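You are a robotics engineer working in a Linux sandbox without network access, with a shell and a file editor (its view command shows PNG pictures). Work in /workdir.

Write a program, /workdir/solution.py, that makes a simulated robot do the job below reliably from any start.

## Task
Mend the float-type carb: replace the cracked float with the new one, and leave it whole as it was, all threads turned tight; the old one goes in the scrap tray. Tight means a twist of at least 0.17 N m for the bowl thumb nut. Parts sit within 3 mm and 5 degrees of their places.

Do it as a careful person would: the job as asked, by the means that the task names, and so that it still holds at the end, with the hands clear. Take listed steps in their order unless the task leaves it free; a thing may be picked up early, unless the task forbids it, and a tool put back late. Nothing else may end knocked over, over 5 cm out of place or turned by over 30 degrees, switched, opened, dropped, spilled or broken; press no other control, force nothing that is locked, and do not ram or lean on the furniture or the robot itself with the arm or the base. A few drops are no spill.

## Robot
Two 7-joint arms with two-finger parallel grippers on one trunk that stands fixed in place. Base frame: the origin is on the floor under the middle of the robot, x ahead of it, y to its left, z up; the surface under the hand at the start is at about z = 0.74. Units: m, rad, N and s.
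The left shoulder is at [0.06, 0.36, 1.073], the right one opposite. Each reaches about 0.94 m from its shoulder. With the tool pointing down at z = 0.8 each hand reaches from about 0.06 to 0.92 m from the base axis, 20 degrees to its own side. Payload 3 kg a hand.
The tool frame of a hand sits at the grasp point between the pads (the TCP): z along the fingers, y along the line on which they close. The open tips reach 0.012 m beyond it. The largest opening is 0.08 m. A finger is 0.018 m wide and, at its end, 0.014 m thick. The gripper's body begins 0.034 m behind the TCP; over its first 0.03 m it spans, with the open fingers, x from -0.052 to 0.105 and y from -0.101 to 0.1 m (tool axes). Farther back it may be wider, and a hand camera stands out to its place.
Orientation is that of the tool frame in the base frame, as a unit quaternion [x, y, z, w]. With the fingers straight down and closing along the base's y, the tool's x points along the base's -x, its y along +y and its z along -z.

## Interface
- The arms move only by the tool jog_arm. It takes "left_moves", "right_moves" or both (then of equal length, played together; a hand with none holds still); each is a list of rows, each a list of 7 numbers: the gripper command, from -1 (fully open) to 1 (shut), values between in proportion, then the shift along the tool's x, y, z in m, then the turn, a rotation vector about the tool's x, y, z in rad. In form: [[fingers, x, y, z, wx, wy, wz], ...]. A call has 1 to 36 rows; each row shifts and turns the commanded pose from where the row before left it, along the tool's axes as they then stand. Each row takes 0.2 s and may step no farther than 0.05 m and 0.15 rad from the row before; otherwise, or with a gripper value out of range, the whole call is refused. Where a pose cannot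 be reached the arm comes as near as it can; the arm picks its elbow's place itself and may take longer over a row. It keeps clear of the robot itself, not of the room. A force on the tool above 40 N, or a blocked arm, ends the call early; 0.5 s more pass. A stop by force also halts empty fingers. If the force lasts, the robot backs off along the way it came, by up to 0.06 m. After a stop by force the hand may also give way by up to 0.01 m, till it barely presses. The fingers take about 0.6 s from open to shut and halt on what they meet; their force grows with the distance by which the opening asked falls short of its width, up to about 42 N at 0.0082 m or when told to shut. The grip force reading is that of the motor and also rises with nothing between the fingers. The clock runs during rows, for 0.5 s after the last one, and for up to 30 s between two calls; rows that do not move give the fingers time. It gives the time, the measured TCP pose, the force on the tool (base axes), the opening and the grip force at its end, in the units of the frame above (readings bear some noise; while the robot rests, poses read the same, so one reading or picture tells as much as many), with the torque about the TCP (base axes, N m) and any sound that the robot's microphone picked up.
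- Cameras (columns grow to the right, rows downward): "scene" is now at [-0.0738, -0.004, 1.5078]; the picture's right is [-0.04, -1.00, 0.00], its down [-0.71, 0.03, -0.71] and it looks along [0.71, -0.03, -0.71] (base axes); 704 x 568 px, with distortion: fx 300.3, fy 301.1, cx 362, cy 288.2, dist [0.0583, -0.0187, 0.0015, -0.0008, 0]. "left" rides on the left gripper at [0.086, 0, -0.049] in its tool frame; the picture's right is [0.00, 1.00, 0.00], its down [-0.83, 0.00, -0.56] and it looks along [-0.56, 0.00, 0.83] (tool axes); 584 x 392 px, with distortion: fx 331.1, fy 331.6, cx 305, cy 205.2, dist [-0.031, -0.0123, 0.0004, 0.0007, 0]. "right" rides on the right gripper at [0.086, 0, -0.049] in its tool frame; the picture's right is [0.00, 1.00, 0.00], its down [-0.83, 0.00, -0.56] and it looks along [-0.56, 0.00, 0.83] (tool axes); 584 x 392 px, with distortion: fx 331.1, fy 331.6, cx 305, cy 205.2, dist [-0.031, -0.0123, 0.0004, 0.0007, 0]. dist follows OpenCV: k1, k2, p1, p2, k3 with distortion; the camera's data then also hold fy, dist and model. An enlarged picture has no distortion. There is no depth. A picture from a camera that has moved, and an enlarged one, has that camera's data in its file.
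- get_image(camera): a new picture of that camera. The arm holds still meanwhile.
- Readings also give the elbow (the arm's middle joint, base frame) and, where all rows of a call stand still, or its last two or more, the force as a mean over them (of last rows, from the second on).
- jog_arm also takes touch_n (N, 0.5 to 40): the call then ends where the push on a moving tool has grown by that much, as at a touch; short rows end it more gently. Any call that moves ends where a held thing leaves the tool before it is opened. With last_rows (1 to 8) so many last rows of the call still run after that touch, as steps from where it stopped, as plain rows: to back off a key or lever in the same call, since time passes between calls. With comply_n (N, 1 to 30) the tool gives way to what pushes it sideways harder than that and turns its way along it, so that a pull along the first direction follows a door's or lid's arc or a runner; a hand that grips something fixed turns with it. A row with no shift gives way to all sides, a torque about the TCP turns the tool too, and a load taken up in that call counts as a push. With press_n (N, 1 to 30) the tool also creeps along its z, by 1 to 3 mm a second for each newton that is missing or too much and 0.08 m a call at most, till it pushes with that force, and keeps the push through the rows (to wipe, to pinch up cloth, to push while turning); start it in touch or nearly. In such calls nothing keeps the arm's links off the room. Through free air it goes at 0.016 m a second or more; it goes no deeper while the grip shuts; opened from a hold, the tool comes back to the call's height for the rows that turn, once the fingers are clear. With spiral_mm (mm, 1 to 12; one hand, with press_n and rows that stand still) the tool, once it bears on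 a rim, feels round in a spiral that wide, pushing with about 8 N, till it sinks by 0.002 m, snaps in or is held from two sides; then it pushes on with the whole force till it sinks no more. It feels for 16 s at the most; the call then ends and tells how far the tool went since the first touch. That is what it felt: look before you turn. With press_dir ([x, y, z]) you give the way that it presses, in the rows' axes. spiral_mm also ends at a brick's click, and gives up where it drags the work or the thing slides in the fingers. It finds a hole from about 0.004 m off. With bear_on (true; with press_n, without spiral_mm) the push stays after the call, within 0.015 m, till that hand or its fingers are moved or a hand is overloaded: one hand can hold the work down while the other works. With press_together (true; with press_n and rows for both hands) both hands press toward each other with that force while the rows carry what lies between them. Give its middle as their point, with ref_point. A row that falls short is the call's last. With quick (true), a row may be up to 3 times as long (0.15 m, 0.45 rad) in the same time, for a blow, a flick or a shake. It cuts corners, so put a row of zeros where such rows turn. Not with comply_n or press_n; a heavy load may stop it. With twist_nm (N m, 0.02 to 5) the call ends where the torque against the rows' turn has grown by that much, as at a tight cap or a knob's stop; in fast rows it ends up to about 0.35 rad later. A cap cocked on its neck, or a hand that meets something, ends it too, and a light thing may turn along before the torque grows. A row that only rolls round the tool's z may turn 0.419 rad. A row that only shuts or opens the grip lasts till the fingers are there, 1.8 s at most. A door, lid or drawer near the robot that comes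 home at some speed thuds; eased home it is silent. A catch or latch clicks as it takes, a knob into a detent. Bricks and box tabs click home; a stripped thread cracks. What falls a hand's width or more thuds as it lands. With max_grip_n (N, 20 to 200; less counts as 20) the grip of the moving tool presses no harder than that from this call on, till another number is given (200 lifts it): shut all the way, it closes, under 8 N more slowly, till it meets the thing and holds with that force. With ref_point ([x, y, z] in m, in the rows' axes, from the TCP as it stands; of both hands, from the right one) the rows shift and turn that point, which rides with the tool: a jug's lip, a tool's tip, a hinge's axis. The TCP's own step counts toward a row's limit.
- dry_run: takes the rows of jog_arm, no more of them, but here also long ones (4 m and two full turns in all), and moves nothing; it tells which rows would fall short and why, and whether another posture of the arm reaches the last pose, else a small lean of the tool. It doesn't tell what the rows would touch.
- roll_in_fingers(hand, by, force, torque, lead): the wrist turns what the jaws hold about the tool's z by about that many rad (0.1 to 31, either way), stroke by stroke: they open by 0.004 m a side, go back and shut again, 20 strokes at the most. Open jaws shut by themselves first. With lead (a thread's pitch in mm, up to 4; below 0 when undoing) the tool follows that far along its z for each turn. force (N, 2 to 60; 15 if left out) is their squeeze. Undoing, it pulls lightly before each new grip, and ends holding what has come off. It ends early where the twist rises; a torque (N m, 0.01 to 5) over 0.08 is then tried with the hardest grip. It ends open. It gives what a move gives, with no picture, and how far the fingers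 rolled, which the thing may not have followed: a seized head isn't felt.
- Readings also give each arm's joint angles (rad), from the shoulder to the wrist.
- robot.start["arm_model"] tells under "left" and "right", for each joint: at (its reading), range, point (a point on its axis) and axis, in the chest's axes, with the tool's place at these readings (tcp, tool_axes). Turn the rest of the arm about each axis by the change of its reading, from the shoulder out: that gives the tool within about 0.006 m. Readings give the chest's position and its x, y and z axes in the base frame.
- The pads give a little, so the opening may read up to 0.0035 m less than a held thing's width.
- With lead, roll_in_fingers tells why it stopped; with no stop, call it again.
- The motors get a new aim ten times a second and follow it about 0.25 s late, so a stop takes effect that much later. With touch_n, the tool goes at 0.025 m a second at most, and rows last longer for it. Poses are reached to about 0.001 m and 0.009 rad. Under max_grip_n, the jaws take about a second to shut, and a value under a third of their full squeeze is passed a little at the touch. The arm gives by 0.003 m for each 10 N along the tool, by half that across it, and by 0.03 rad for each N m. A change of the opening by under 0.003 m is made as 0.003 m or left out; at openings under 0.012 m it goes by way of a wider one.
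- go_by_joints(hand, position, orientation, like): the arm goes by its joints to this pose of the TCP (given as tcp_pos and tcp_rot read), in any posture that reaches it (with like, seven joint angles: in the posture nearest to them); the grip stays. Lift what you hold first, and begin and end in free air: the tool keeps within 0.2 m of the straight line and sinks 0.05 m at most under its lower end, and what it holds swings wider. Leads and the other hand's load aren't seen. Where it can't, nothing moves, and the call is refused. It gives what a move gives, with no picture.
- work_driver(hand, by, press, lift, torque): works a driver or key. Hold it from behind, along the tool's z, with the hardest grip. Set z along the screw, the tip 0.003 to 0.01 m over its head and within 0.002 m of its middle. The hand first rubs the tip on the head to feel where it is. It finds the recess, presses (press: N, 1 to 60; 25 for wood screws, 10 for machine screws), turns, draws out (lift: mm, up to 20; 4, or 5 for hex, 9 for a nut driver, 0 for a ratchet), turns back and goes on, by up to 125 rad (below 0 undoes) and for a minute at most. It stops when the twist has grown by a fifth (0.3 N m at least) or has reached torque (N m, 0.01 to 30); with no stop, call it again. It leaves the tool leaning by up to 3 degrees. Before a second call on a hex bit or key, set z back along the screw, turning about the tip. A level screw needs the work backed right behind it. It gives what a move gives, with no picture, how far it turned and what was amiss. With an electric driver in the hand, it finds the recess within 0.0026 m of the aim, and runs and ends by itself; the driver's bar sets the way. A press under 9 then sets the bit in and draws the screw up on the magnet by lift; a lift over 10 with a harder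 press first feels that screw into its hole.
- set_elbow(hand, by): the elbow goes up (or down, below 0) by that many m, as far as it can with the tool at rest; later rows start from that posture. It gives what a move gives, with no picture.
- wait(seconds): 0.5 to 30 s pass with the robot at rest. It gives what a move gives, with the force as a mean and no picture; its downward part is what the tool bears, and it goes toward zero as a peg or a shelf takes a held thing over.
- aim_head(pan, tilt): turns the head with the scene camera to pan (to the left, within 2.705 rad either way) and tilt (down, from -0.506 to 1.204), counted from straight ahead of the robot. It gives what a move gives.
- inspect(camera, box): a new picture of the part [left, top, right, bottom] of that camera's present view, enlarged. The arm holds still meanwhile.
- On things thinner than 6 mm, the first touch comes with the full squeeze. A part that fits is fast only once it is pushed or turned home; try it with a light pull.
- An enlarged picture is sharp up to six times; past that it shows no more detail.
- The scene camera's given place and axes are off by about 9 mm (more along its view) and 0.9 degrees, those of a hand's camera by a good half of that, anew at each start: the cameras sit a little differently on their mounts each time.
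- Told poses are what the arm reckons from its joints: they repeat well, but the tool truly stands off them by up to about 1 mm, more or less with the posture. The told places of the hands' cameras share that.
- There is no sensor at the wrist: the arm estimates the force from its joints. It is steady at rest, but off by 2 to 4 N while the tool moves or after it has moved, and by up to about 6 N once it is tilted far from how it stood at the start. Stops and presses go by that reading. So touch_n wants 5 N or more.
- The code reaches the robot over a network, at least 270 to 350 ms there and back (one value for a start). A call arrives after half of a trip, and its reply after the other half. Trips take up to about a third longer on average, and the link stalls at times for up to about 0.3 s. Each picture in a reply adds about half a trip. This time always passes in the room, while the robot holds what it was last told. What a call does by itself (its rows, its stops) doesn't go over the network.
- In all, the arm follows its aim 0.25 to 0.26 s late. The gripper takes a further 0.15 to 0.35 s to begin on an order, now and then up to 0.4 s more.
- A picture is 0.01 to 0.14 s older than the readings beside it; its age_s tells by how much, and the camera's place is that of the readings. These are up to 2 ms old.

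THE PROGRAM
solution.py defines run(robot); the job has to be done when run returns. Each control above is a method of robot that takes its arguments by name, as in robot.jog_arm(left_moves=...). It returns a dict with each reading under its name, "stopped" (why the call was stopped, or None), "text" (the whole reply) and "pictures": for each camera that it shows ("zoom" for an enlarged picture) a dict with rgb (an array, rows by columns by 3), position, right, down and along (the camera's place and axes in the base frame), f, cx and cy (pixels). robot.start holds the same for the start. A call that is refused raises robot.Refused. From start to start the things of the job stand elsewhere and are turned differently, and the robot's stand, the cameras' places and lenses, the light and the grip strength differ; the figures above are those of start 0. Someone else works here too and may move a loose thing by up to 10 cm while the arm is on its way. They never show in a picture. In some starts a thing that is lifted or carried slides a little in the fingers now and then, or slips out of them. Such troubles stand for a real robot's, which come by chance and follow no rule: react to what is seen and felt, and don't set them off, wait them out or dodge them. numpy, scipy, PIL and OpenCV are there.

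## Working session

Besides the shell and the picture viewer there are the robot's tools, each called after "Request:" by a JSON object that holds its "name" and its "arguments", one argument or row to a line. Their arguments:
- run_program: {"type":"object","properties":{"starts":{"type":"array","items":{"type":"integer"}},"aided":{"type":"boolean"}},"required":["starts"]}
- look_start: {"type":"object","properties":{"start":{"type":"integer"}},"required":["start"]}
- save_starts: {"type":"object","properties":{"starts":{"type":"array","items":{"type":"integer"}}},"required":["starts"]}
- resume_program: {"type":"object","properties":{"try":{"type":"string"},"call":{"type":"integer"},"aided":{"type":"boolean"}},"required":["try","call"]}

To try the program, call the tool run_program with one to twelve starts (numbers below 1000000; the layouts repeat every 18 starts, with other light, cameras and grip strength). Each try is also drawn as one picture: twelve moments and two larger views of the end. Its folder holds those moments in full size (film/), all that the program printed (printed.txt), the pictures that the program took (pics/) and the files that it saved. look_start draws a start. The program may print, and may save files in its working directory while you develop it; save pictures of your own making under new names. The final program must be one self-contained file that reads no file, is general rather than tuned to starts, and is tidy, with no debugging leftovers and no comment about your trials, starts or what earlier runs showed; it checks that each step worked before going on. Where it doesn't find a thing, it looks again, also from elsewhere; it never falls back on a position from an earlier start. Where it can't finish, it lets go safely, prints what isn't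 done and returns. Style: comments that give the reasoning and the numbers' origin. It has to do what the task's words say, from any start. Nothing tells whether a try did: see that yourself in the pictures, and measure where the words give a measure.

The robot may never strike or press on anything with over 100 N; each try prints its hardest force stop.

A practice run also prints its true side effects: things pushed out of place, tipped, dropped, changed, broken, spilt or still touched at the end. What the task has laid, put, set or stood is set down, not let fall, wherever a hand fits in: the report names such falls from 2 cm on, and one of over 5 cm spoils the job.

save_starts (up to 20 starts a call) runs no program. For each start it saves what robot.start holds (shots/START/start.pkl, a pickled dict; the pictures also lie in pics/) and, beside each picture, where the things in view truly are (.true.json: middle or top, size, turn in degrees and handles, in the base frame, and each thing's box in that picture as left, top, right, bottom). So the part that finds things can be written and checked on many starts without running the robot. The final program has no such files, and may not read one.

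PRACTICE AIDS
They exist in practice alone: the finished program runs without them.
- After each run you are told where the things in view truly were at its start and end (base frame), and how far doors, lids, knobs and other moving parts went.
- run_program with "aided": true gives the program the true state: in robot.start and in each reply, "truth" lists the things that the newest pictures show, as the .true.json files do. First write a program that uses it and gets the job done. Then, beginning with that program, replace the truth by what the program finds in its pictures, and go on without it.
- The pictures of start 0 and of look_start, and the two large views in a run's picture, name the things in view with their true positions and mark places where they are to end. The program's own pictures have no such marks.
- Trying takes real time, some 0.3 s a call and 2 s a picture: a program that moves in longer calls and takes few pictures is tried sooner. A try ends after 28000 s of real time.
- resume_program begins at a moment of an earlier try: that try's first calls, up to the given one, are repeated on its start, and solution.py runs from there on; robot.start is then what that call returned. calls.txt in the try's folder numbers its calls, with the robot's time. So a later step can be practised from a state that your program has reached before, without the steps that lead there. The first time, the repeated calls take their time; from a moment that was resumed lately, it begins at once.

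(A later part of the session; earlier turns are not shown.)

Request:
{"name": "run_program", "arguments": {
  "starts": [154,155,156,157,158,159,160,161,162,163,164,165],
  "aided": false
}}

```text
start 154: the program ran to its end; ended at 635 s after 313 calls; force stops 0; side effects: none; picture: runs/047_start154/film.png
truly, at the start (base frame, m): new float middle [0.549, 0.151, 0.749], turned 35.0 degrees; float bowl middle [0.67, 0.05, 0.817], turned -90.0 degrees; fiber washer middle [0.67, 0.05, 0.838], turned -90.0 degrees; bowl thumb nut middle [0.67, 0.05, 0.847], turned -90.0 degrees; scrap tray top [0.604, -0.067, 0.744], turned -104.0 degrees; head nut middle [0.59, 0.38, 0.748], turned -90.0 degrees; scrap tray middle [0.604, -0.067, 0.754], turned -104.0 degrees; washer peg middle [0.656, 0.148, 0.754], turned -58.0 degrees; head nut middle [0.59, 0.43, 0.748], turned -90.0 degrees; rocker arm middle [0.685, 0.345, 0.746], turned -90.0 degrees; head nut middle [0.59, 0.48, 0.748], turned -90.0 degrees; push rod middle [0.773, 0.321, 0.801], turned -90.0 degrees; rocker arm middle [0.685, 0.4, 0.746], turned -90.0 degrees; rocker nut middle [0.65, 0.465, 0.749], turned -90.0 degrees; push rod middle [0.774, 0.371, 0.801], turned -90.0 degrees; head nut middle [0.59, 0.53, 0.748], turned -90.0 degrees
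truly, at the end (base frame, m): new float middle [0.67, 0.05, 0.811], turned -90.0 degrees; float bowl middle [0.67, 0.05, 0.817], turned -90.0 degrees; fiber washer middle [0.67, 0.05, 0.838], turned -90.0 degrees; bowl thumb nut middle [0.67, 0.05, 0.847], turned -28.0 degrees; cracked float middle [0.603, -0.063, 0.753], turned -54.0 degrees; scrap tray top [0.604, -0.067, 0.744], turned -104.0 degrees; head nut middle [0.59, 0.48, 0.748], turned -90.0 degrees; head nut middle [0.59, 0.43, 0.748], turned -90.0 degrees; head nut middle [0.59, 0.53, 0.748], turned -90.0 degrees; head nut middle [0.59, 0.38, 0.748], turned -90.0 degrees; rocker nut middle [0.65, 0.465, 0.749], turned -90.0 degrees; rocker nut middle [0.65, 0.52, 0.749], turned -90.0 degrees; rocker arm middle [0.685, 0.4, 0.746], turned -90.0 degrees; blue valve spring middle [0.71, 0.465, 0.752], turned -90.0 degrees; blue valve spring middle [0.71, 0.52, 0.752], turned -90.0 degrees; rocker arm middle [0.685, 0.345, 0.746], turned -90.0 degrees
The new float is in, the thumb nut is tight and the cracked float lies in the scrap tray.

start 155: the program ran to its end; ended at 703 s after 353 calls; force stops 0; side effects: none; picture: runs/047_start155/film.png
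truly, at the start (base frame, m): new float middle [0.612, 0.065, 0.749], turned -114.0 degrees; float bowl middle [0.72, 0.1, 0.817], turned -90.0 degrees; fiber washer middle [0.72, 0.1, 0.838], turned -90.0 degrees; bowl thumb nut middle [0.72, 0.1, 0.847], turned -90.0 degrees; scrap tray top [0.743, -0.102, 0.744], turned -120.0 degrees; scrap tray middle [0.743, -0.102, 0.754], turned -120.0 degrees; washer peg middle [0.705, 0.2, 0.754], turned -59.0 degrees; head nut middle [0.64, 0.43, 0.748], turned -90.0 degrees
truly, at the end (base frame, m): float bowl middle [0.72, 0.099, 0.817], turned -91.0 degrees; fiber washer middle [0.72, 0.099, 0.838], turned -90.0 degrees; bowl thumb nut middle [0.72, 0.1, 0.847], turned -66.0 degrees; cracked float middle [0.741, -0.101, 0.753], turned -86.0 degrees; scrap tray top [0.743, -0.102, 0.744], turned -120.0 degrees; head nut middle [0.64, 0.48, 0.748], turned -90.0 degrees; head nut middle [0.64, 0.43, 0.748], turned -90.0 degrees; head nut middle [0.64, 0.53, 0.748], turned -90.0 degrees; head nut middle [0.64, 0.58, 0.748], turned -90.0 degrees; rocker nut middle [0.7, 0.515, 0.749], turned -90.0 degrees
The float bowl slipped out of the fingers.
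The new float is in, the thumb nut is tight and the cracked float lies in the scrap tray.

start 156: the program ran to its end; ended at 662 s after 325 calls; force stops 0; side effects: none; picture: runs/047_start156/film.png
truly, at the start (base frame, m): new float middle [0.603, 0.186, 0.749], turned 14.0 degrees; float bowl middle [0.67, 0.0, 0.817], turned -90.0 degrees; fiber washer middle [0.67, 0.0, 0.838], turned -90.0 degrees; bowl thumb nut middle [0.67, 0.0, 0.847], turned -90.0 degrees; scrap tray top [0.664, -0.238, 0.744], turned -76.0 degrees; scrap tray middle [0.664, -0.238, 0.754], turned -76.0 degrees; carburetor leaflet middle [0.897, -0.028, 0.873], turned -87.0 degrees; push rod middle [0.773, 0.271, 0.801], turned -90.0 degrees; head nut middle [0.59, 0.33, 0.748], turned -90.0 degrees; washer peg middle [0.611, 0.111, 0.754], turned -102.0 degrees; push rod middle [0.774, 0.321, 0.801], turned -90.0 degrees; rocker arm middle [0.685, 0.295, 0.746], turned -90.0 degrees; head nut middle [0.59, 0.38, 0.748], turned -90.0 degrees; rocker arm middle [0.685, 0.35, 0.746], turned -90.0 degrees; rocker nut middle [0.65, 0.415, 0.749], turned -90.0 degrees; push rod stand middle [0.775, 0.295, 0.758], turned -90.0 degrees
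truly, at the end (base frame, m): new float middle [0.67, 0.0, 0.811], turned -92.0 degrees; float bowl middle [0.67, 0.0, 0.817], turned -90.0 degrees; fiber washer middle [0.67, 0.0, 0.838], turned -90.0 degrees; bowl thumb nut middle [0.67, 0.0, 0.847], turned -47.0 degrees; cracked float middle [0.661, -0.237, 0.753], turned -118.0 degrees; scrap tray top [0.664, -0.238, 0.744], turned -76.0 degrees; head nut middle [0.59, 0.48, 0.748], turned -90.0 degrees; head nut middle [0.59, 0.43, 0.748], turned -90.0 degrees; head nut middle [0.59, 0.38, 0.748], turned -90.0 degrees; head nut middle [0.59, 0.33, 0.748], turned -90.0 degrees; rocker nut middle [0.65, 0.47, 0.749], turned -90.0 degrees; rocker nut middle [0.65, 0.415, 0.749], turned -90.0 degrees; blue valve spring middle [0.71, 0.47, 0.752], turned -90.0 degrees; blue valve spring middle [0.71, 0.415, 0.752], turned -90.0 degrees; rocker arm middle [0.685, 0.35, 0.746], turned -90.0 degrees
The new float is in, the thumb nut is tight and the cracked float lies in the scrap tray.

start 157: the program ran to its end; ended at 962 s after 525 calls; force stops 0; side effects: none; picture: runs/047_start157/film.png
truly, at the start (base frame, m): new float middle [0.643, 0.101, 0.749], turned 76.0 degrees; float bowl middle [0.72, 0.1, 0.817], turned -90.0 degrees; fiber washer middle [0.72, 0.1, 0.838], turned -90.0 degrees; bowl thumb nut middle [0.72, 0.1, 0.847], turned -90.0 degrees; scrap tray top [0.658, -0.036, 0.744], turned -65.0 degrees; head nut middle [0.64, 0.43, 0.748], turned -90.0 degrees; washer peg middle [0.673, 0.266, 0.754], turned -54.0 degrees; head nut middle [0.64, 0.48, 0.748], turned -90.0 degrees; head nut middle [0.64, 0.53, 0.748], turned -90.0 degrees; rocker arm middle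 [0.735, 0.395, 0.746], turned -90.0 degrees; scrap tray middle [0.658, -0.036, 0.754], turned -65.0 degrees; rocker nut middle [0.7, 0.515, 0.749], turned -90.0 degrees; rocker arm middle [0.735, 0.45, 0.746], turned -90.0 degrees; push rod middle [0.823, 0.371, 0.801], turned -90.0 degrees; push rod middle [0.824, 0.421, 0.801], turned -90.0 degrees; head nut middle [0.64, 0.58, 0.748], turned -90.0 degrees
truly, at the end (base frame, m): new float middle [0.719, 0.101, 0.811], turned -90.0 degrees; float bowl middle [0.72, 0.1, 0.817], turned -89.0 degrees; fiber washer middle [0.72, 0.1, 0.838], turned -76.0 degrees; bowl thumb nut middle [0.72, 0.1, 0.847], turned 31.0 degrees; cracked float middle [0.657, -0.035, 0.753], turned -107.0 degrees; scrap tray top [0.658, -0.036, 0.744], turned -65.0 degrees; head nut middle [0.64, 0.48, 0.748], turned -90.0 degrees; head nut middle [0.64, 0.43, 0.748], turned -90.0 degrees; head nut middle [0.64, 0.53, 0.748], turned -90.0 degrees; head nut middle [0.64, 0.58, 0.748], turned -90.0 degrees; rocker nut middle [0.7, 0.515, 0.749], turned -90.0 degrees; rocker nut middle [0.7, 0.57, 0.749], turned -90.0 degrees
The thumb nut slipped out of the fingers.
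The float bowl slipped out of the fingers.
The fibre washer slipped out of the fingers.
The thumb nut slipped out of the fingers.
The thumb nut slipped out of the fingers.
The new float is in, the thumb nut is tight and the cracked float lies in the scrap tray.

start 158: the program ran to its end; ended at 977 s after 496 calls; force stops 0; side effects: none; picture: runs/047_start158/film.png
truly, at the start (base frame, m): new float middle [0.709, 0.176, 0.749], turned -85.0 degrees; float bowl middle [0.67, -0.05, 0.817], turned -90.0 degrees; fiber washer middle [0.67, -0.05, 0.838], turned -90.0 degrees; bowl thumb nut middle [0.67, -0.05, 0.847], turned -90.0 degrees; scrap tray top [0.619, -0.274, 0.744], turned -89.0 degrees; scrap tray middle [0.619, -0.274, 0.754], turned -89.0 degrees; head nut middle [0.59, 0.28, 0.748], turned -90.0 degrees; push rod middle [0.773, 0.221, 0.801], turned -90.0 degrees; push rod middle [0.774, 0.271, 0.801], turned -90.0 degrees; head nut middle [0.59, 0.33, 0.748], turned -90.0 degrees; rocker arm middle [0.685, 0.245, 0.746], turned -90.0 degrees; rocker arm middle [0.685, 0.3, 0.746], turned -90.0 degrees; washer peg middle [0.692, 0.044, 0.754], turned -58.0 degrees; head nut middle [0.59, 0.38, 0.748], turned -90.0 degrees; rocker nut middle [0.65, 0.365, 0.749], turned -90.0 degrees; push rod stand middle [0.775, 0.245, 0.758], turned -90.0 degrees
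truly, at the end (base frame, m): new float middle [0.67, -0.049, 0.811], turned -91.0 degrees; float bowl middle [0.67, -0.051, 0.817], turned -67.0 degrees; fiber washer middle [0.669, -0.05, 0.838], turned -83.0 degrees; bowl thumb nut middle [0.67, -0.05, 0.847], turned -21.0 degrees; cracked float middle [0.617, -0.274, 0.753], turned -44.0 degrees; scrap tray top [0.619, -0.274, 0.744], turned -89.0 degrees; head nut middle [0.59, 0.43, 0.748], turned -90.0 degrees; head nut middle [0.59, 0.38, 0.748], turned -90.0 degrees; head nut middle [0.59, 0.33, 0.748], turned -90.0 degrees; rocker nut middle [0.65, 0.42, 0.749], turned -90.0 degrees; rocker nut middle [0.65, 0.365, 0.749], turned -90.0 degrees; head nut middle [0.59, 0.28, 0.748], turned -90.0 degrees; scrap tray middle [0.619, -0.274, 0.754], turned -89.0 degrees; blue valve spring middle [0.71, 0.42, 0.752], turned -90.0 degrees; blue valve spring middle [0.71, 0.365, 0.752], turned -90.0 degrees
The thumb nut slipped out of the fingers.
The float bowl slipped out of the fingers.
The float bowl slipped out of the fingers.
The new float is in, the thumb nut is tight and the cracked float lies in the scrap tray.

start 159: the program ran to its end; ended at 682 s after 342 calls; force stops 0; side effects: none; picture: runs/047_start159/film.png
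truly, at the start (base frame, m): new float middle [0.544, 0.015, 0.749], turned -25.0 degrees; float bowl middle [0.67, 0.0, 0.817], turned -90.0 degrees; fiber washer middle [0.67, 0.0, 0.838], turned -90.0 degrees; bowl thumb nut middle [0.67, 0.0, 0.847], turned -90.0 degrees; scrap tray top [0.705, -0.159, 0.744], turned -76.0 degrees; scrap tray middle [0.705, -0.159, 0.754], turned -76.0 degrees; head nut middle [0.59, 0.33, 0.748], turned -90.0 degrees; push rod middle [0.773, 0.271, 0.801], turned -90.0 degrees; rocker arm middle [0.685, 0.295, 0.746], turned -90.0 degrees; washer peg middle [0.741, 0.075, 0.754], turned -91.0 degrees; head nut middle [0.59, 0.38, 0.748], turned -90.0 degrees; push rod middle [0.774, 0.321, 0.801], turned -90.0 degrees; carburetor leaflet middle [0.892, -0.133, 0.873], turned -90.0 degrees; rocker arm middle [0.685, 0.35, 0.746], turned -90.0 degrees; push rod stand middle [0.775, 0.295, 0.758], turned -90.0 degrees; rocker nut middle [0.65, 0.415, 0.749], turned -90.0 degrees
truly, at the end (base frame, m): new float middle [0.67, -0.001, 0.811], turned -89.0 degrees; float bowl middle [0.67, 0.0, 0.817], turned -90.0 degrees; fiber washer middle [0.67, 0.0, 0.838], turned -90.0 degrees; bowl thumb nut middle [0.67, 0.0, 0.847], turned -47.0 degrees; cracked float middle [0.703, -0.158, 0.753], turned -32.0 degrees; scrap tray top [0.705, -0.159, 0.744], turned -76.0 degrees; head nut middle [0.59, 0.48, 0.748], turned -90.0 degrees; head nut middle [0.59, 0.43, 0.748], turned -90.0 degrees; head nut middle [0.59, 0.38, 0.748], turned -90.0 degrees; head nut middle [0.59, 0.33, 0.748], turned -90.0 degrees; rocker nut middle [0.65, 0.47, 0.749], turned -90.0 degrees; rocker nut middle [0.65, 0.415, 0.749], turned -90.0 degrees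; blue valve spring middle [0.71, 0.47, 0.752], turned -90.0 degrees; blue valve spring middle [0.71, 0.415, 0.752], turned -90.0 degrees; rocker arm middle [0.685, 0.35, 0.746], turned -90.0 degrees
The new float is in, the thumb nut is tight and the cracked float lies in the scrap tray.

start 160: the program ran to its end; ended at 716 s after 359 calls; force stops 0; side effects: none; picture: runs/047_start160/film.png
truly, at the start (base frame, m): new float middle [0.57, 0.175, 0.749], turned 123.0 degrees; float bowl middle [0.72, 0.05, 0.817], turned -90.0 degrees; fiber washer middle [0.72, 0.05, 0.838], turned -90.0 degrees; bowl thumb nut middle [0.72, 0.05, 0.847], turned -90.0 degrees; scrap tray top [0.746, -0.14, 0.744], turned -102.0 degrees; head nut middle [0.64, 0.38, 0.748], turned -90.0 degrees; push rod middle [0.823, 0.321, 0.801], turned -90.0 degrees; push rod middle [0.824, 0.371, 0.801], turned -90.0 degrees; rocker arm middle [0.735, 0.345, 0.746], turned -90.0 degrees; head nut middle [0.64, 0.43, 0.748], turned -90.0 degrees; rocker arm middle [0.735, 0.4, 0.746], turned -90.0 degrees; washer peg middle [0.781, 0.245, 0.754], turned -78.0 degrees; rocker nut middle [0.7, 0.465, 0.749], turned -90.0 degrees; head nut middle [0.64, 0.48, 0.748], turned -90.0 degrees; push rod stand middle [0.825, 0.345, 0.758], turned -90.0 degrees; blue valve spring middle [0.76, 0.465, 0.752], turned -90.0 degrees
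truly, at the end (base frame, m): float bowl middle [0.72, 0.05, 0.817], turned -80.0 degrees; fiber washer middle [0.721, 0.05, 0.838], turned -90.0 degrees; bowl thumb nut middle [0.72, 0.05, 0.847], turned -39.0 degrees; cracked float middle [0.745, -0.138, 0.753], turned -56.0 degrees; scrap tray top [0.746, -0.14, 0.744], turned -102.0 degrees; head nut middle [0.64, 0.48, 0.748], turned -90.0 degrees; head nut middle [0.64, 0.43, 0.748], turned -90.0 degrees; head nut middle [0.64, 0.53, 0.748], turned -90.0 degrees; head nut middle [0.64, 0.38, 0.748], turned -90.0 degrees; rocker nut middle [0.7, 0.465, 0.749], turned -90.0 degrees; rocker nut middle [0.7, 0.52, 0.749], turned -90.0 degrees
The new float is in, the thumb nut is tight and the cracked float lies in the scrap tray.

start 161: the program ran to its end; ended at 615 s after 307 calls; force stops 0; side effects: none; picture: runs/047_start161/film.png
truly, at the start (base frame, m): new float middle [0.646, -0.01, 0.749], turned -156.0 degrees; float bowl middle [0.72, -0.05, 0.817], turned -90.0 degrees; fiber washer middle [0.72, -0.05, 0.838], turned -90.0 degrees; bowl thumb nut middle [0.72, -0.05, 0.847], turned -90.0 degrees; scrap tray top [0.762, -0.282, 0.744], turned -102.0 degrees; head nut middle [0.64, 0.28, 0.748], turned -90.0 degrees; head nut middle [0.64, 0.33, 0.748], turned -90.0 degrees; scrap tray middle [0.762, -0.282, 0.754], turned -102.0 degrees; push rod middle [0.823, 0.221, 0.801], turned -90.0 degrees; head nut middle [0.64, 0.38, 0.748], turned -90.0 degrees; rocker arm middle [0.735, 0.245, 0.746], turned -90.0 degrees; push rod middle [0.824, 0.271, 0.801], turned -90.0 degrees; rocker nut middle [0.7, 0.365, 0.749], turned -90.0 degrees; rocker arm middle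 [0.735, 0.3, 0.746], turned -90.0 degrees
truly, at the end (base frame, m): new float middle [0.72, -0.05, 0.811], turned -90.0 degrees; float bowl middle [0.72, -0.05, 0.817], turned -90.0 degrees; fiber washer middle [0.72, -0.049, 0.838], turned -90.0 degrees; bowl thumb nut middle [0.72, -0.05, 0.847], turned -47.0 degrees; cracked float middle [0.76, -0.278, 0.753], turned -144.0 degrees; scrap tray top [0.762, -0.282, 0.744], turned -102.0 degrees; head nut middle [0.64, 0.43, 0.748], turned -90.0 degrees; head nut middle [0.64, 0.38, 0.748], turned -90.0 degrees; head nut middle [0.64, 0.33, 0.748], turned -90.0 degrees; rocker nut middle [0.7, 0.42, 0.749], turned -90.0 degrees; head nut middle [0.64, 0.28, 0.748], turned -90.0 degrees; rocker nut middle [0.7, 0.365, 0.749], turned -90.0 degrees
The new float is in, the thumb nut is tight and the cracked float lies in the scrap tray.

start 162: the program ran to its end; ended at 660 s after 325 calls; force stops 0; side effects: none; picture: runs/047_start162/film.png
truly, at the start (base frame, m): new float middle [0.747, 0.033, 0.749], turned 102.0 degrees; float bowl middle [0.67, 0.05, 0.817], turned -90.0 degrees; fiber washer middle [0.67, 0.05, 0.838], turned -90.0 degrees; bowl thumb nut middle [0.67, 0.05, 0.847], turned -90.0 degrees; scrap tray top [0.594, -0.153, 0.744], turned -114.0 degrees; scrap tray middle [0.594, -0.153, 0.754], turned -114.0 degrees; push rod middle [0.773, 0.321, 0.801], turned -90.0 degrees; push rod middle [0.774, 0.371, 0.801], turned -90.0 degrees; head nut middle [0.59, 0.38, 0.748], turned -90.0 degrees; rocker arm middle [0.685, 0.345, 0.746], turned -90.0 degrees; washer peg middle [0.756, 0.215, 0.754], turned -69.0 degrees; head nut middle [0.59, 0.43,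 0.748], turned -90.0 degrees; rocker arm middle [0.685, 0.4, 0.746], turned -90.0 degrees; push rod stand middle [0.775, 0.345, 0.758], turned -90.0 degrees; rocker nut middle [0.65, 0.465, 0.749], turned -90.0 degrees; head nut middle [0.59, 0.48, 0.748], turned -90.0 degrees
truly, at the end (base frame, m): new float middle [0.67, 0.05, 0.811], turned -90.0 degrees; float bowl middle [0.671, 0.05, 0.817], turned -90.0 degrees; fiber washer middle [0.671, 0.05, 0.838], turned -90.0 degrees; bowl thumb nut middle [0.67, 0.05, 0.847], turned -36.0 degrees; cracked float middle [0.591, -0.15, 0.753], turned -67.0 degrees; scrap tray top [0.594, -0.153, 0.744], turned -114.0 degrees; head nut middle [0.59, 0.48, 0.748], turned -90.0 degrees; head nut middle [0.59, 0.43, 0.748], turned -90.0 degrees; head nut middle [0.59, 0.53, 0.748], turned -90.0 degrees; head nut middle [0.59, 0.38, 0.748], turned -90.0 degrees; rocker nut middle [0.65, 0.465, 0.749], turned -90.0 degrees; rocker nut middle [0.65, 0.52, 0.749], turned -90.0 degrees; rocker arm middle [0.685, 0.4, 0.746], turned -90.0 degrees; blue valve spring middle [0.71, 0.465, 0.752], turned -90.0 degrees; blue valve spring middle [0.71, 0.52, 0.752], turned -90.0 degrees; rocker arm middle [0.685, 0.345, 0.746], turned -90.0 degrees
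The new float is in, the thumb nut is tight and the cracked float lies in the scrap tray.

start 163: the program ran to its end; ended at 673 s after 335 calls; force stops 0; side effects: none; picture: runs/047_start163/film.png
truly, at the start (base frame, m): new float middle [0.672, -0.096, 0.749], turned 111.0 degrees; float bowl middle [0.67, 0.0, 0.817], turned -90.0 degrees; fiber washer middle [0.67, 0.0, 0.838], turned -90.0 degrees; bowl thumb nut middle [0.67, 0.0, 0.847], turned -90.0 degrees; scrap tray top [0.564, -0.109, 0.744], turned -80.0 degrees; push rod middle [0.773, 0.271, 0.801], turned -90.0 degrees; head nut middle [0.59, 0.33, 0.748], turned -90.0 degrees; push rod middle [0.774, 0.321, 0.801], turned -90.0 degrees; head nut middle [0.59, 0.38, 0.748], turned -90.0 degrees; rocker arm middle [0.685, 0.295, 0.746], turned -90.0 degrees; scrap tray middle [0.564, -0.109, 0.754], turned -80.0 degrees; washer peg middle [0.681, 0.177, 0.754], turned -116.0 degrees; rocker arm middle [0.685, 0.35, 0.746], turned -90.0 degrees; rocker nut middle [0.65, 0.415, 0.749], turned -90.0 degrees; head nut middle [0.59, 0.43, 0.748], turned -90.0 degrees; push rod stand middle [0.775, 0.295, 0.758], turned -90.0 degrees
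truly, at the end (base frame, m): new float middle [0.67, 0.0, 0.811], turned -90.0 degrees; float bowl middle [0.671, 0.0, 0.817], turned -92.0 degrees; fiber washer middle [0.67, 0.0, 0.838], turned -90.0 degrees; bowl thumb nut middle [0.67, 0.0, 0.847], turned -5.0 degrees; cracked float middle [0.563, -0.108, 0.753], turned -124.0 degrees; scrap tray top [0.564, -0.109, 0.744], turned -80.0 degrees; head nut middle [0.59, 0.48, 0.748], turned -90.0 degrees; head nut middle [0.59, 0.43, 0.748], turned -90.0 degrees; head nut middle [0.59, 0.38, 0.748], turned -90.0 degrees; head nut middle [0.59, 0.33, 0.748], turned -90.0 degrees; rocker nut middle [0.65, 0.47, 0.749], turned -90.0 degrees; rocker nut middle [0.65, 0.415, 0.749], turned -90.0 degrees; blue valve spring middle [0.71, 0.47, 0.752], turned -90.0 degrees; blue valve spring middle [0.71, 0.415, 0.752], turned -90.0 degrees; rocker arm middle [0.685, 0.35, 0.746], turned -90.0 degrees
The thumb nut slipped out of the fingers.
The new float is in, the thumb nut is tight and the cracked float lies in the scrap tray.

start 164: the program ran to its end; ended at 675 s after 327 calls; force stops 0; side effects: none; picture: runs/047_start164/film.png
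truly, at the start (base frame, m): new float middle [0.626, -0.032, 0.749], turned 176.0 degrees; float bowl middle [0.72, 0.0, 0.817], turned -90.0 degrees; fiber washer middle [0.72, 0.0, 0.838], turned -90.0 degrees; bowl thumb nut middle [0.72, 0.0, 0.847], turned -90.0 degrees; scrap tray top [0.718, -0.182, 0.744], turned -84.0 degrees; head nut middle [0.64, 0.33, 0.748], turned -90.0 degrees; head nut middle [0.64, 0.38, 0.748], turned -90.0 degrees; push rod middle [0.823, 0.271, 0.801], turned -90.0 degrees; push rod middle [0.824, 0.321, 0.801], turned -90.0 degrees; rocker arm middle [0.735, 0.295, 0.746], turned -90.0 degrees; head nut middle [0.64, 0.43, 0.748], turned -90.0 degrees; scrap tray middle [0.718, -0.182, 0.754], turned -84.0 degrees; rocker nut middle [0.7, 0.415, 0.749], turned -90.0 degrees; rocker arm middle [0.735, 0.35, 0.746], turned -90.0 degrees; head nut middle [0.64, 0.48, 0.748], turned -90.0 degrees; blue valve spring middle [0.76, 0.415, 0.752], turned -90.0 degrees
truly, at the end (base frame, m): new float middle [0.72, 0.0, 0.811], turned -90.0 degrees; float bowl middle [0.72, -0.001, 0.817], turned -90.0 degrees; fiber washer middle [0.72, 0.0, 0.838], turned -90.0 degrees; bowl thumb nut middle [0.72, 0.0, 0.847], turned -54.0 degrees; cracked float middle [0.715, -0.18, 0.753], turned -38.0 degrees; scrap tray top [0.718, -0.182, 0.744], turned -84.0 degrees; head nut middle [0.64, 0.48, 0.748], turned -90.0 degrees; head nut middle [0.64, 0.43, 0.748], turned -90.0 degrees; head nut middle [0.64, 0.38, 0.748], turned -90.0 degrees; head nut middle [0.64, 0.33, 0.748], turned -90.0 degrees; rocker nut middle [0.7, 0.47, 0.749], turned -90.0 degrees; rocker nut middle [0.7, 0.415, 0.749], turned -90.0 degrees
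The new float is in, the thumb nut is tight and the cracked float lies in the scrap tray.

start 165: the program ran to its end; ended at 656 s after 327 calls; force stops 0; side effects: none; picture: runs/047_start165/film.png
truly, at the start (base frame, m): new float middle [0.676, -0.009, 0.749], turned -5.0 degrees; float bowl middle [0.77, 0.0, 0.817], turned -90.0 degrees; fiber washer middle [0.77, 0.0, 0.838], turned -90.0 degrees; bowl thumb nut middle [0.77, 0.0, 0.847], turned -90.0 degrees; scrap tray top [0.778, -0.173, 0.744], turned -74.0 degrees; head nut middle [0.69, 0.33, 0.748], turned -90.0 degrees; head nut middle [0.69, 0.38, 0.748], turned -90.0 degrees; push rod middle [0.873, 0.271, 0.801], turned -90.0 degrees; push rod middle [0.874, 0.321, 0.801], turned -90.0 degrees; head nut middle [0.69, 0.43, 0.748], turned -90.0 degrees; rocker arm middle [0.785, 0.295, 0.746], turned -90.0 degrees; rocker nut middle [0.75, 0.415, 0.749], turned -90.0 degrees; rocker arm middle [0.785, 0.35, 0.746], turned -90.0 degrees; head nut middle [0.69, 0.48, 0.748], turned -90.0 degrees; washer peg middle [0.823, 0.176, 0.754], turned -58.0 degrees; blue valve spring middle [0.81, 0.415, 0.752], turned -90.0 degrees
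truly, at the end (base frame, m): new float middle [0.77, 0.001, 0.811], turned -90.0 degrees; float bowl middle [0.77, 0.001, 0.817], turned -91.0 degrees; fiber washer middle [0.77, 0.001, 0.838], turned -90.0 degrees; bowl thumb nut middle [0.77, 0.0, 0.847], turned -48.0 degrees; cracked float middle [0.777, -0.172, 0.753], turned -118.0 degrees; scrap tray top [0.778, -0.173, 0.744], turned -74.0 degrees; head nut middle [0.69, 0.48, 0.748], turned -90.0 degrees; head nut middle [0.69, 0.43, 0.748], turned -90.0 degrees; head nut middle [0.69, 0.38, 0.748], turned -90.0 degrees; head nut middle [0.69, 0.33, 0.748], turned -90.0 degrees
The float bowl slipped out of the fingers.
The new float is in, the thumb nut is tight and the cracked float lies in the scrap tray.
```

View /workdir/runs/047_start155/film.png

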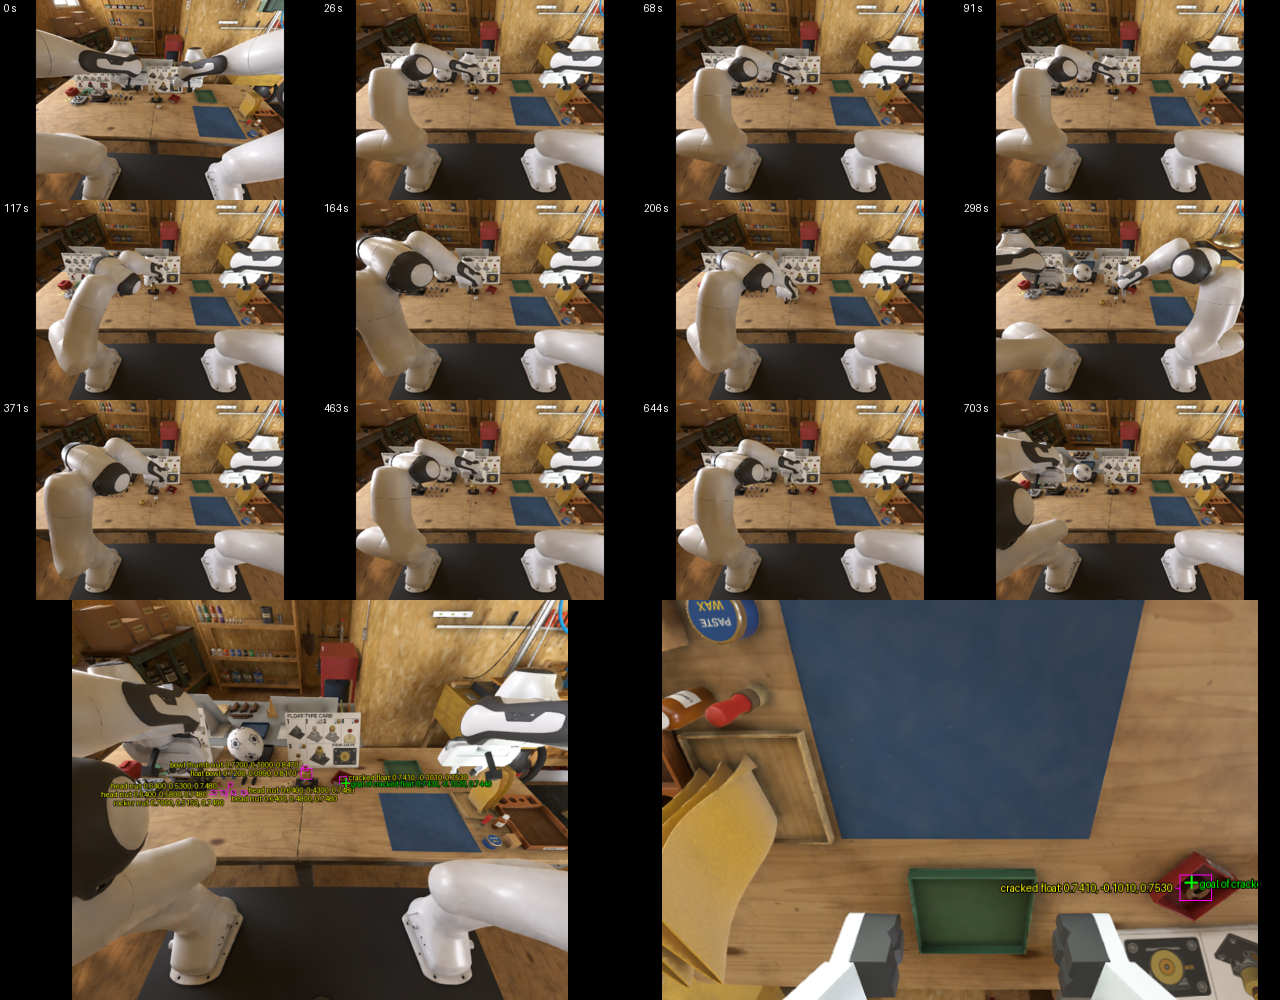

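View /workdir/runs/047_start160/film.png

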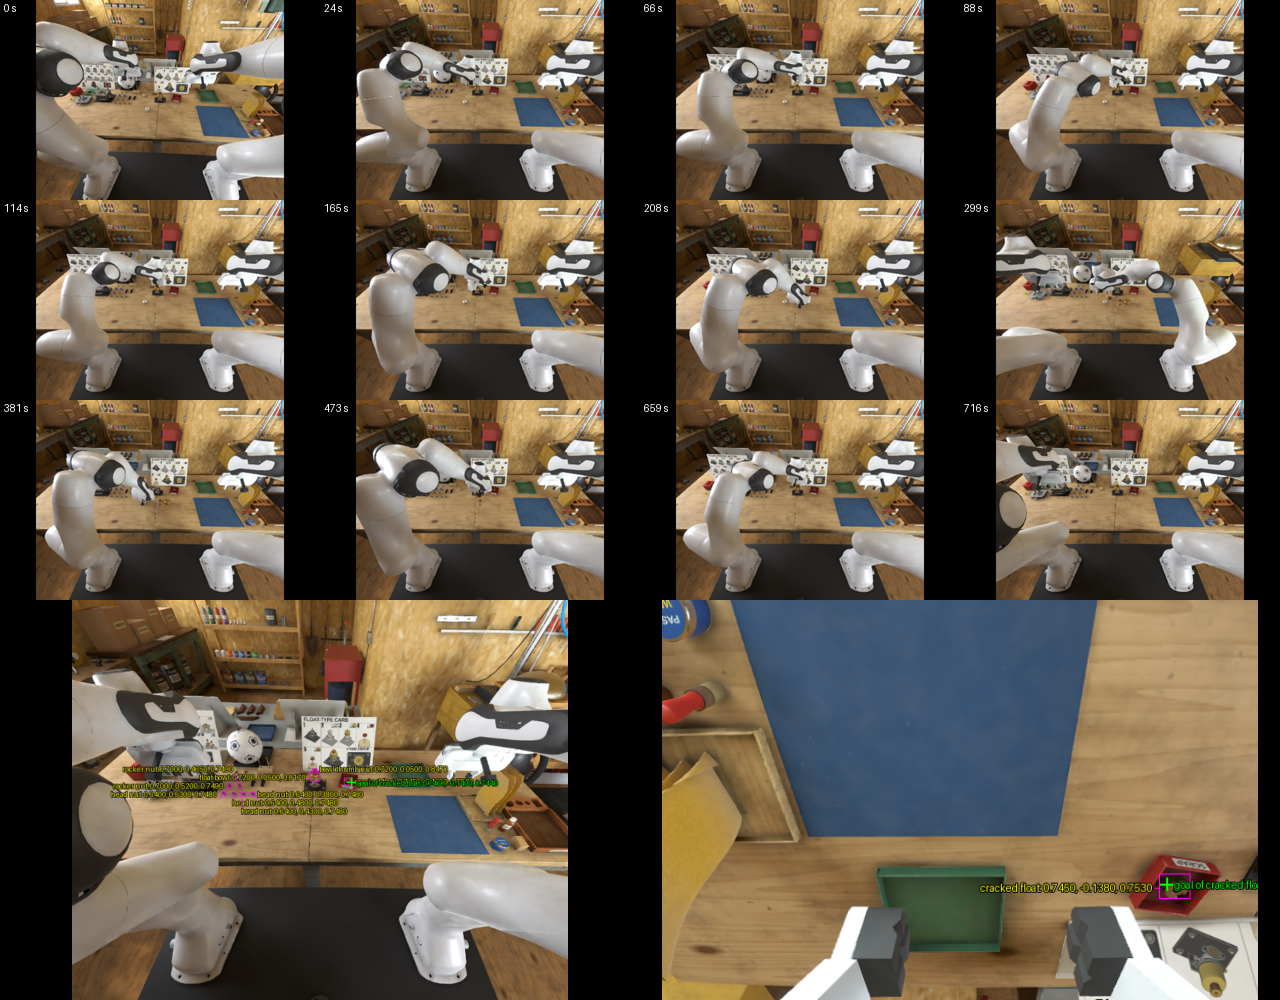

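View /workdir/runs/047_start157/film.png

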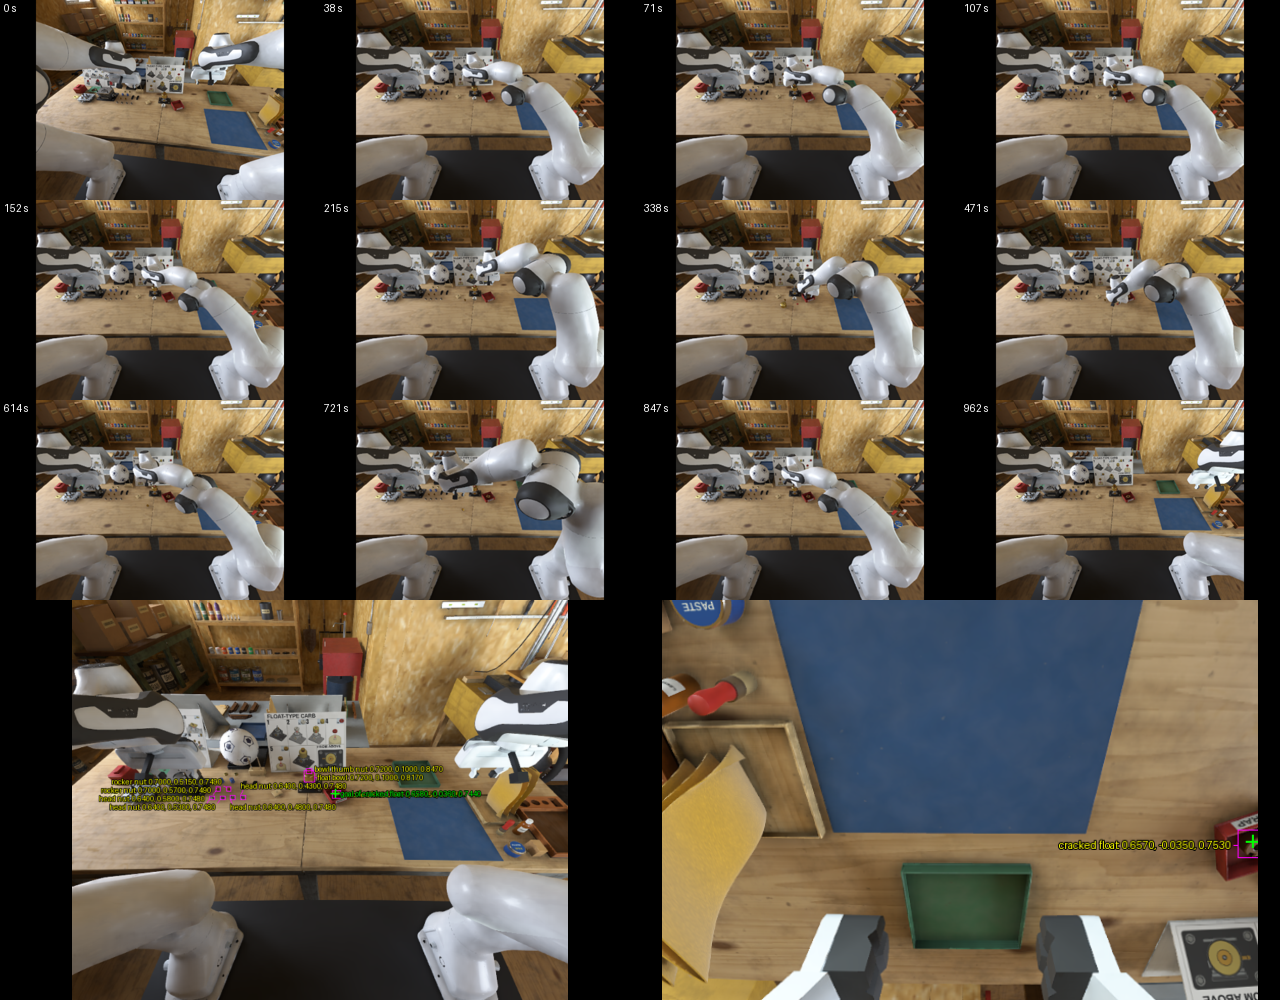

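```bash
cd /workdir; ls runs/047_start160 runs/047_start160/film; ls runs/047_start160/pics | tail -30; tail -40 runs/047_start160/calls.txt | cut -c1-220
```

```text
runs/047_start160:
calls.txt
film
film.png
pics
printed.txt
solution.py

runs/047_start160/film:
00_0s.png
01_24s.png
02_66s.png
03_88s.png
04_114s.png
05_165s.png
06_208s.png
07_299s.png
08_381s.png
09_473s.png
10_659s.png
11_716s.png
265_left.json
265_left.png
267_left.json
267_left.png
269_left.json
269_left.png
272_zoom.json
272_zoom.png
274_zoom.json
274_zoom.png
291_zoom.json
291_zoom.png
294_left.json
294_left.png
296_zoom.json
296_zoom.png
298_zoom.json
298_zoom.png
319_zoom.json
319_zoom.png
321_left.json
321_left.png
323_zoom.json
323_zoom.png
326_zoom.json
326_zoom.png
385_zoom.json
385_zoom.png
405_zoom.json
405_zoom.png
320 611.0 s jog_arm
321 614.4 s jog_arm
322 615.4 s jog_arm
323 617.1 s jog_arm
324 621.4 s jog_arm
325 623.0 s jog_arm
326 625.8 s jog_arm
327 626.8 s jog_arm
328 628.5 s jog_arm
329 631.7 s jog_arm
330 633.7 s jog_arm
331 637.0 s jog_arm
332 638.1 s jog_arm
333 639.8 s jog_arm
334 641.3 s jog_arm
335 642.9 s jog_arm
336 644.1 s jog_arm
337 650.0 s jog_arm
338 650.3 s inspect
339 655.5 s jog_arm
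340 658.1 s jog_arm
341 659.2 s jog_arm
342 660.8 s jog_arm
343 663.3 s jog_arm
344 675.5 s roll_in_fingers
345 676.7 s jog_arm
346 678.4 s jog_arm
347 681.0 s jog_arm
348 683.6 s jog_arm
349 684.6 s jog_arm
350 686.3 s jog_arm
351 688.7 s jog_arm
352 700.7 s roll_in_fingers
353 702.0 s jog_arm
354 703.2 s jog_arm
355 706.7 s jog_arm
356 707.0 s inspect
357 708.9 s jog_arm
358 710.3 s jog_arm
359 715.6 s jog_arm
```

```bash
cd /workdir; cat > /tmp/mz.py <<'EOF'
import sys,glob,os
from PIL import Image,ImageDraw
rows=[]
for run in sys.argv[1:]:
    fs=sorted(glob.glob(f'runs/{run}/pics/*_zoom.png'),key=lambda f:int(os.path.basename(f).split('_')[0]))[-16:]
    rows.append(fs[:8]); rows.append(fs[8:])
W,H=230,160
im=Image.new('RGB',(8*W,len(rows)*H))
for j,r in enumerate(rows):
    for i,f in enumerate(r):
        t=Image.open(f).convert('RGB').resize((W,H)); ImageDraw.Draw(t).text((2,2),f.split('/')[1][4:]+' '+os.path.basename(f)[:3],fill=(255,255,0)); im.paste(t,(i*W,j*H))
im.save('/tmp/mz.png')
EOF
python /tmp/mz.py 047_start155 047_start160
```

```text
(no output)
```

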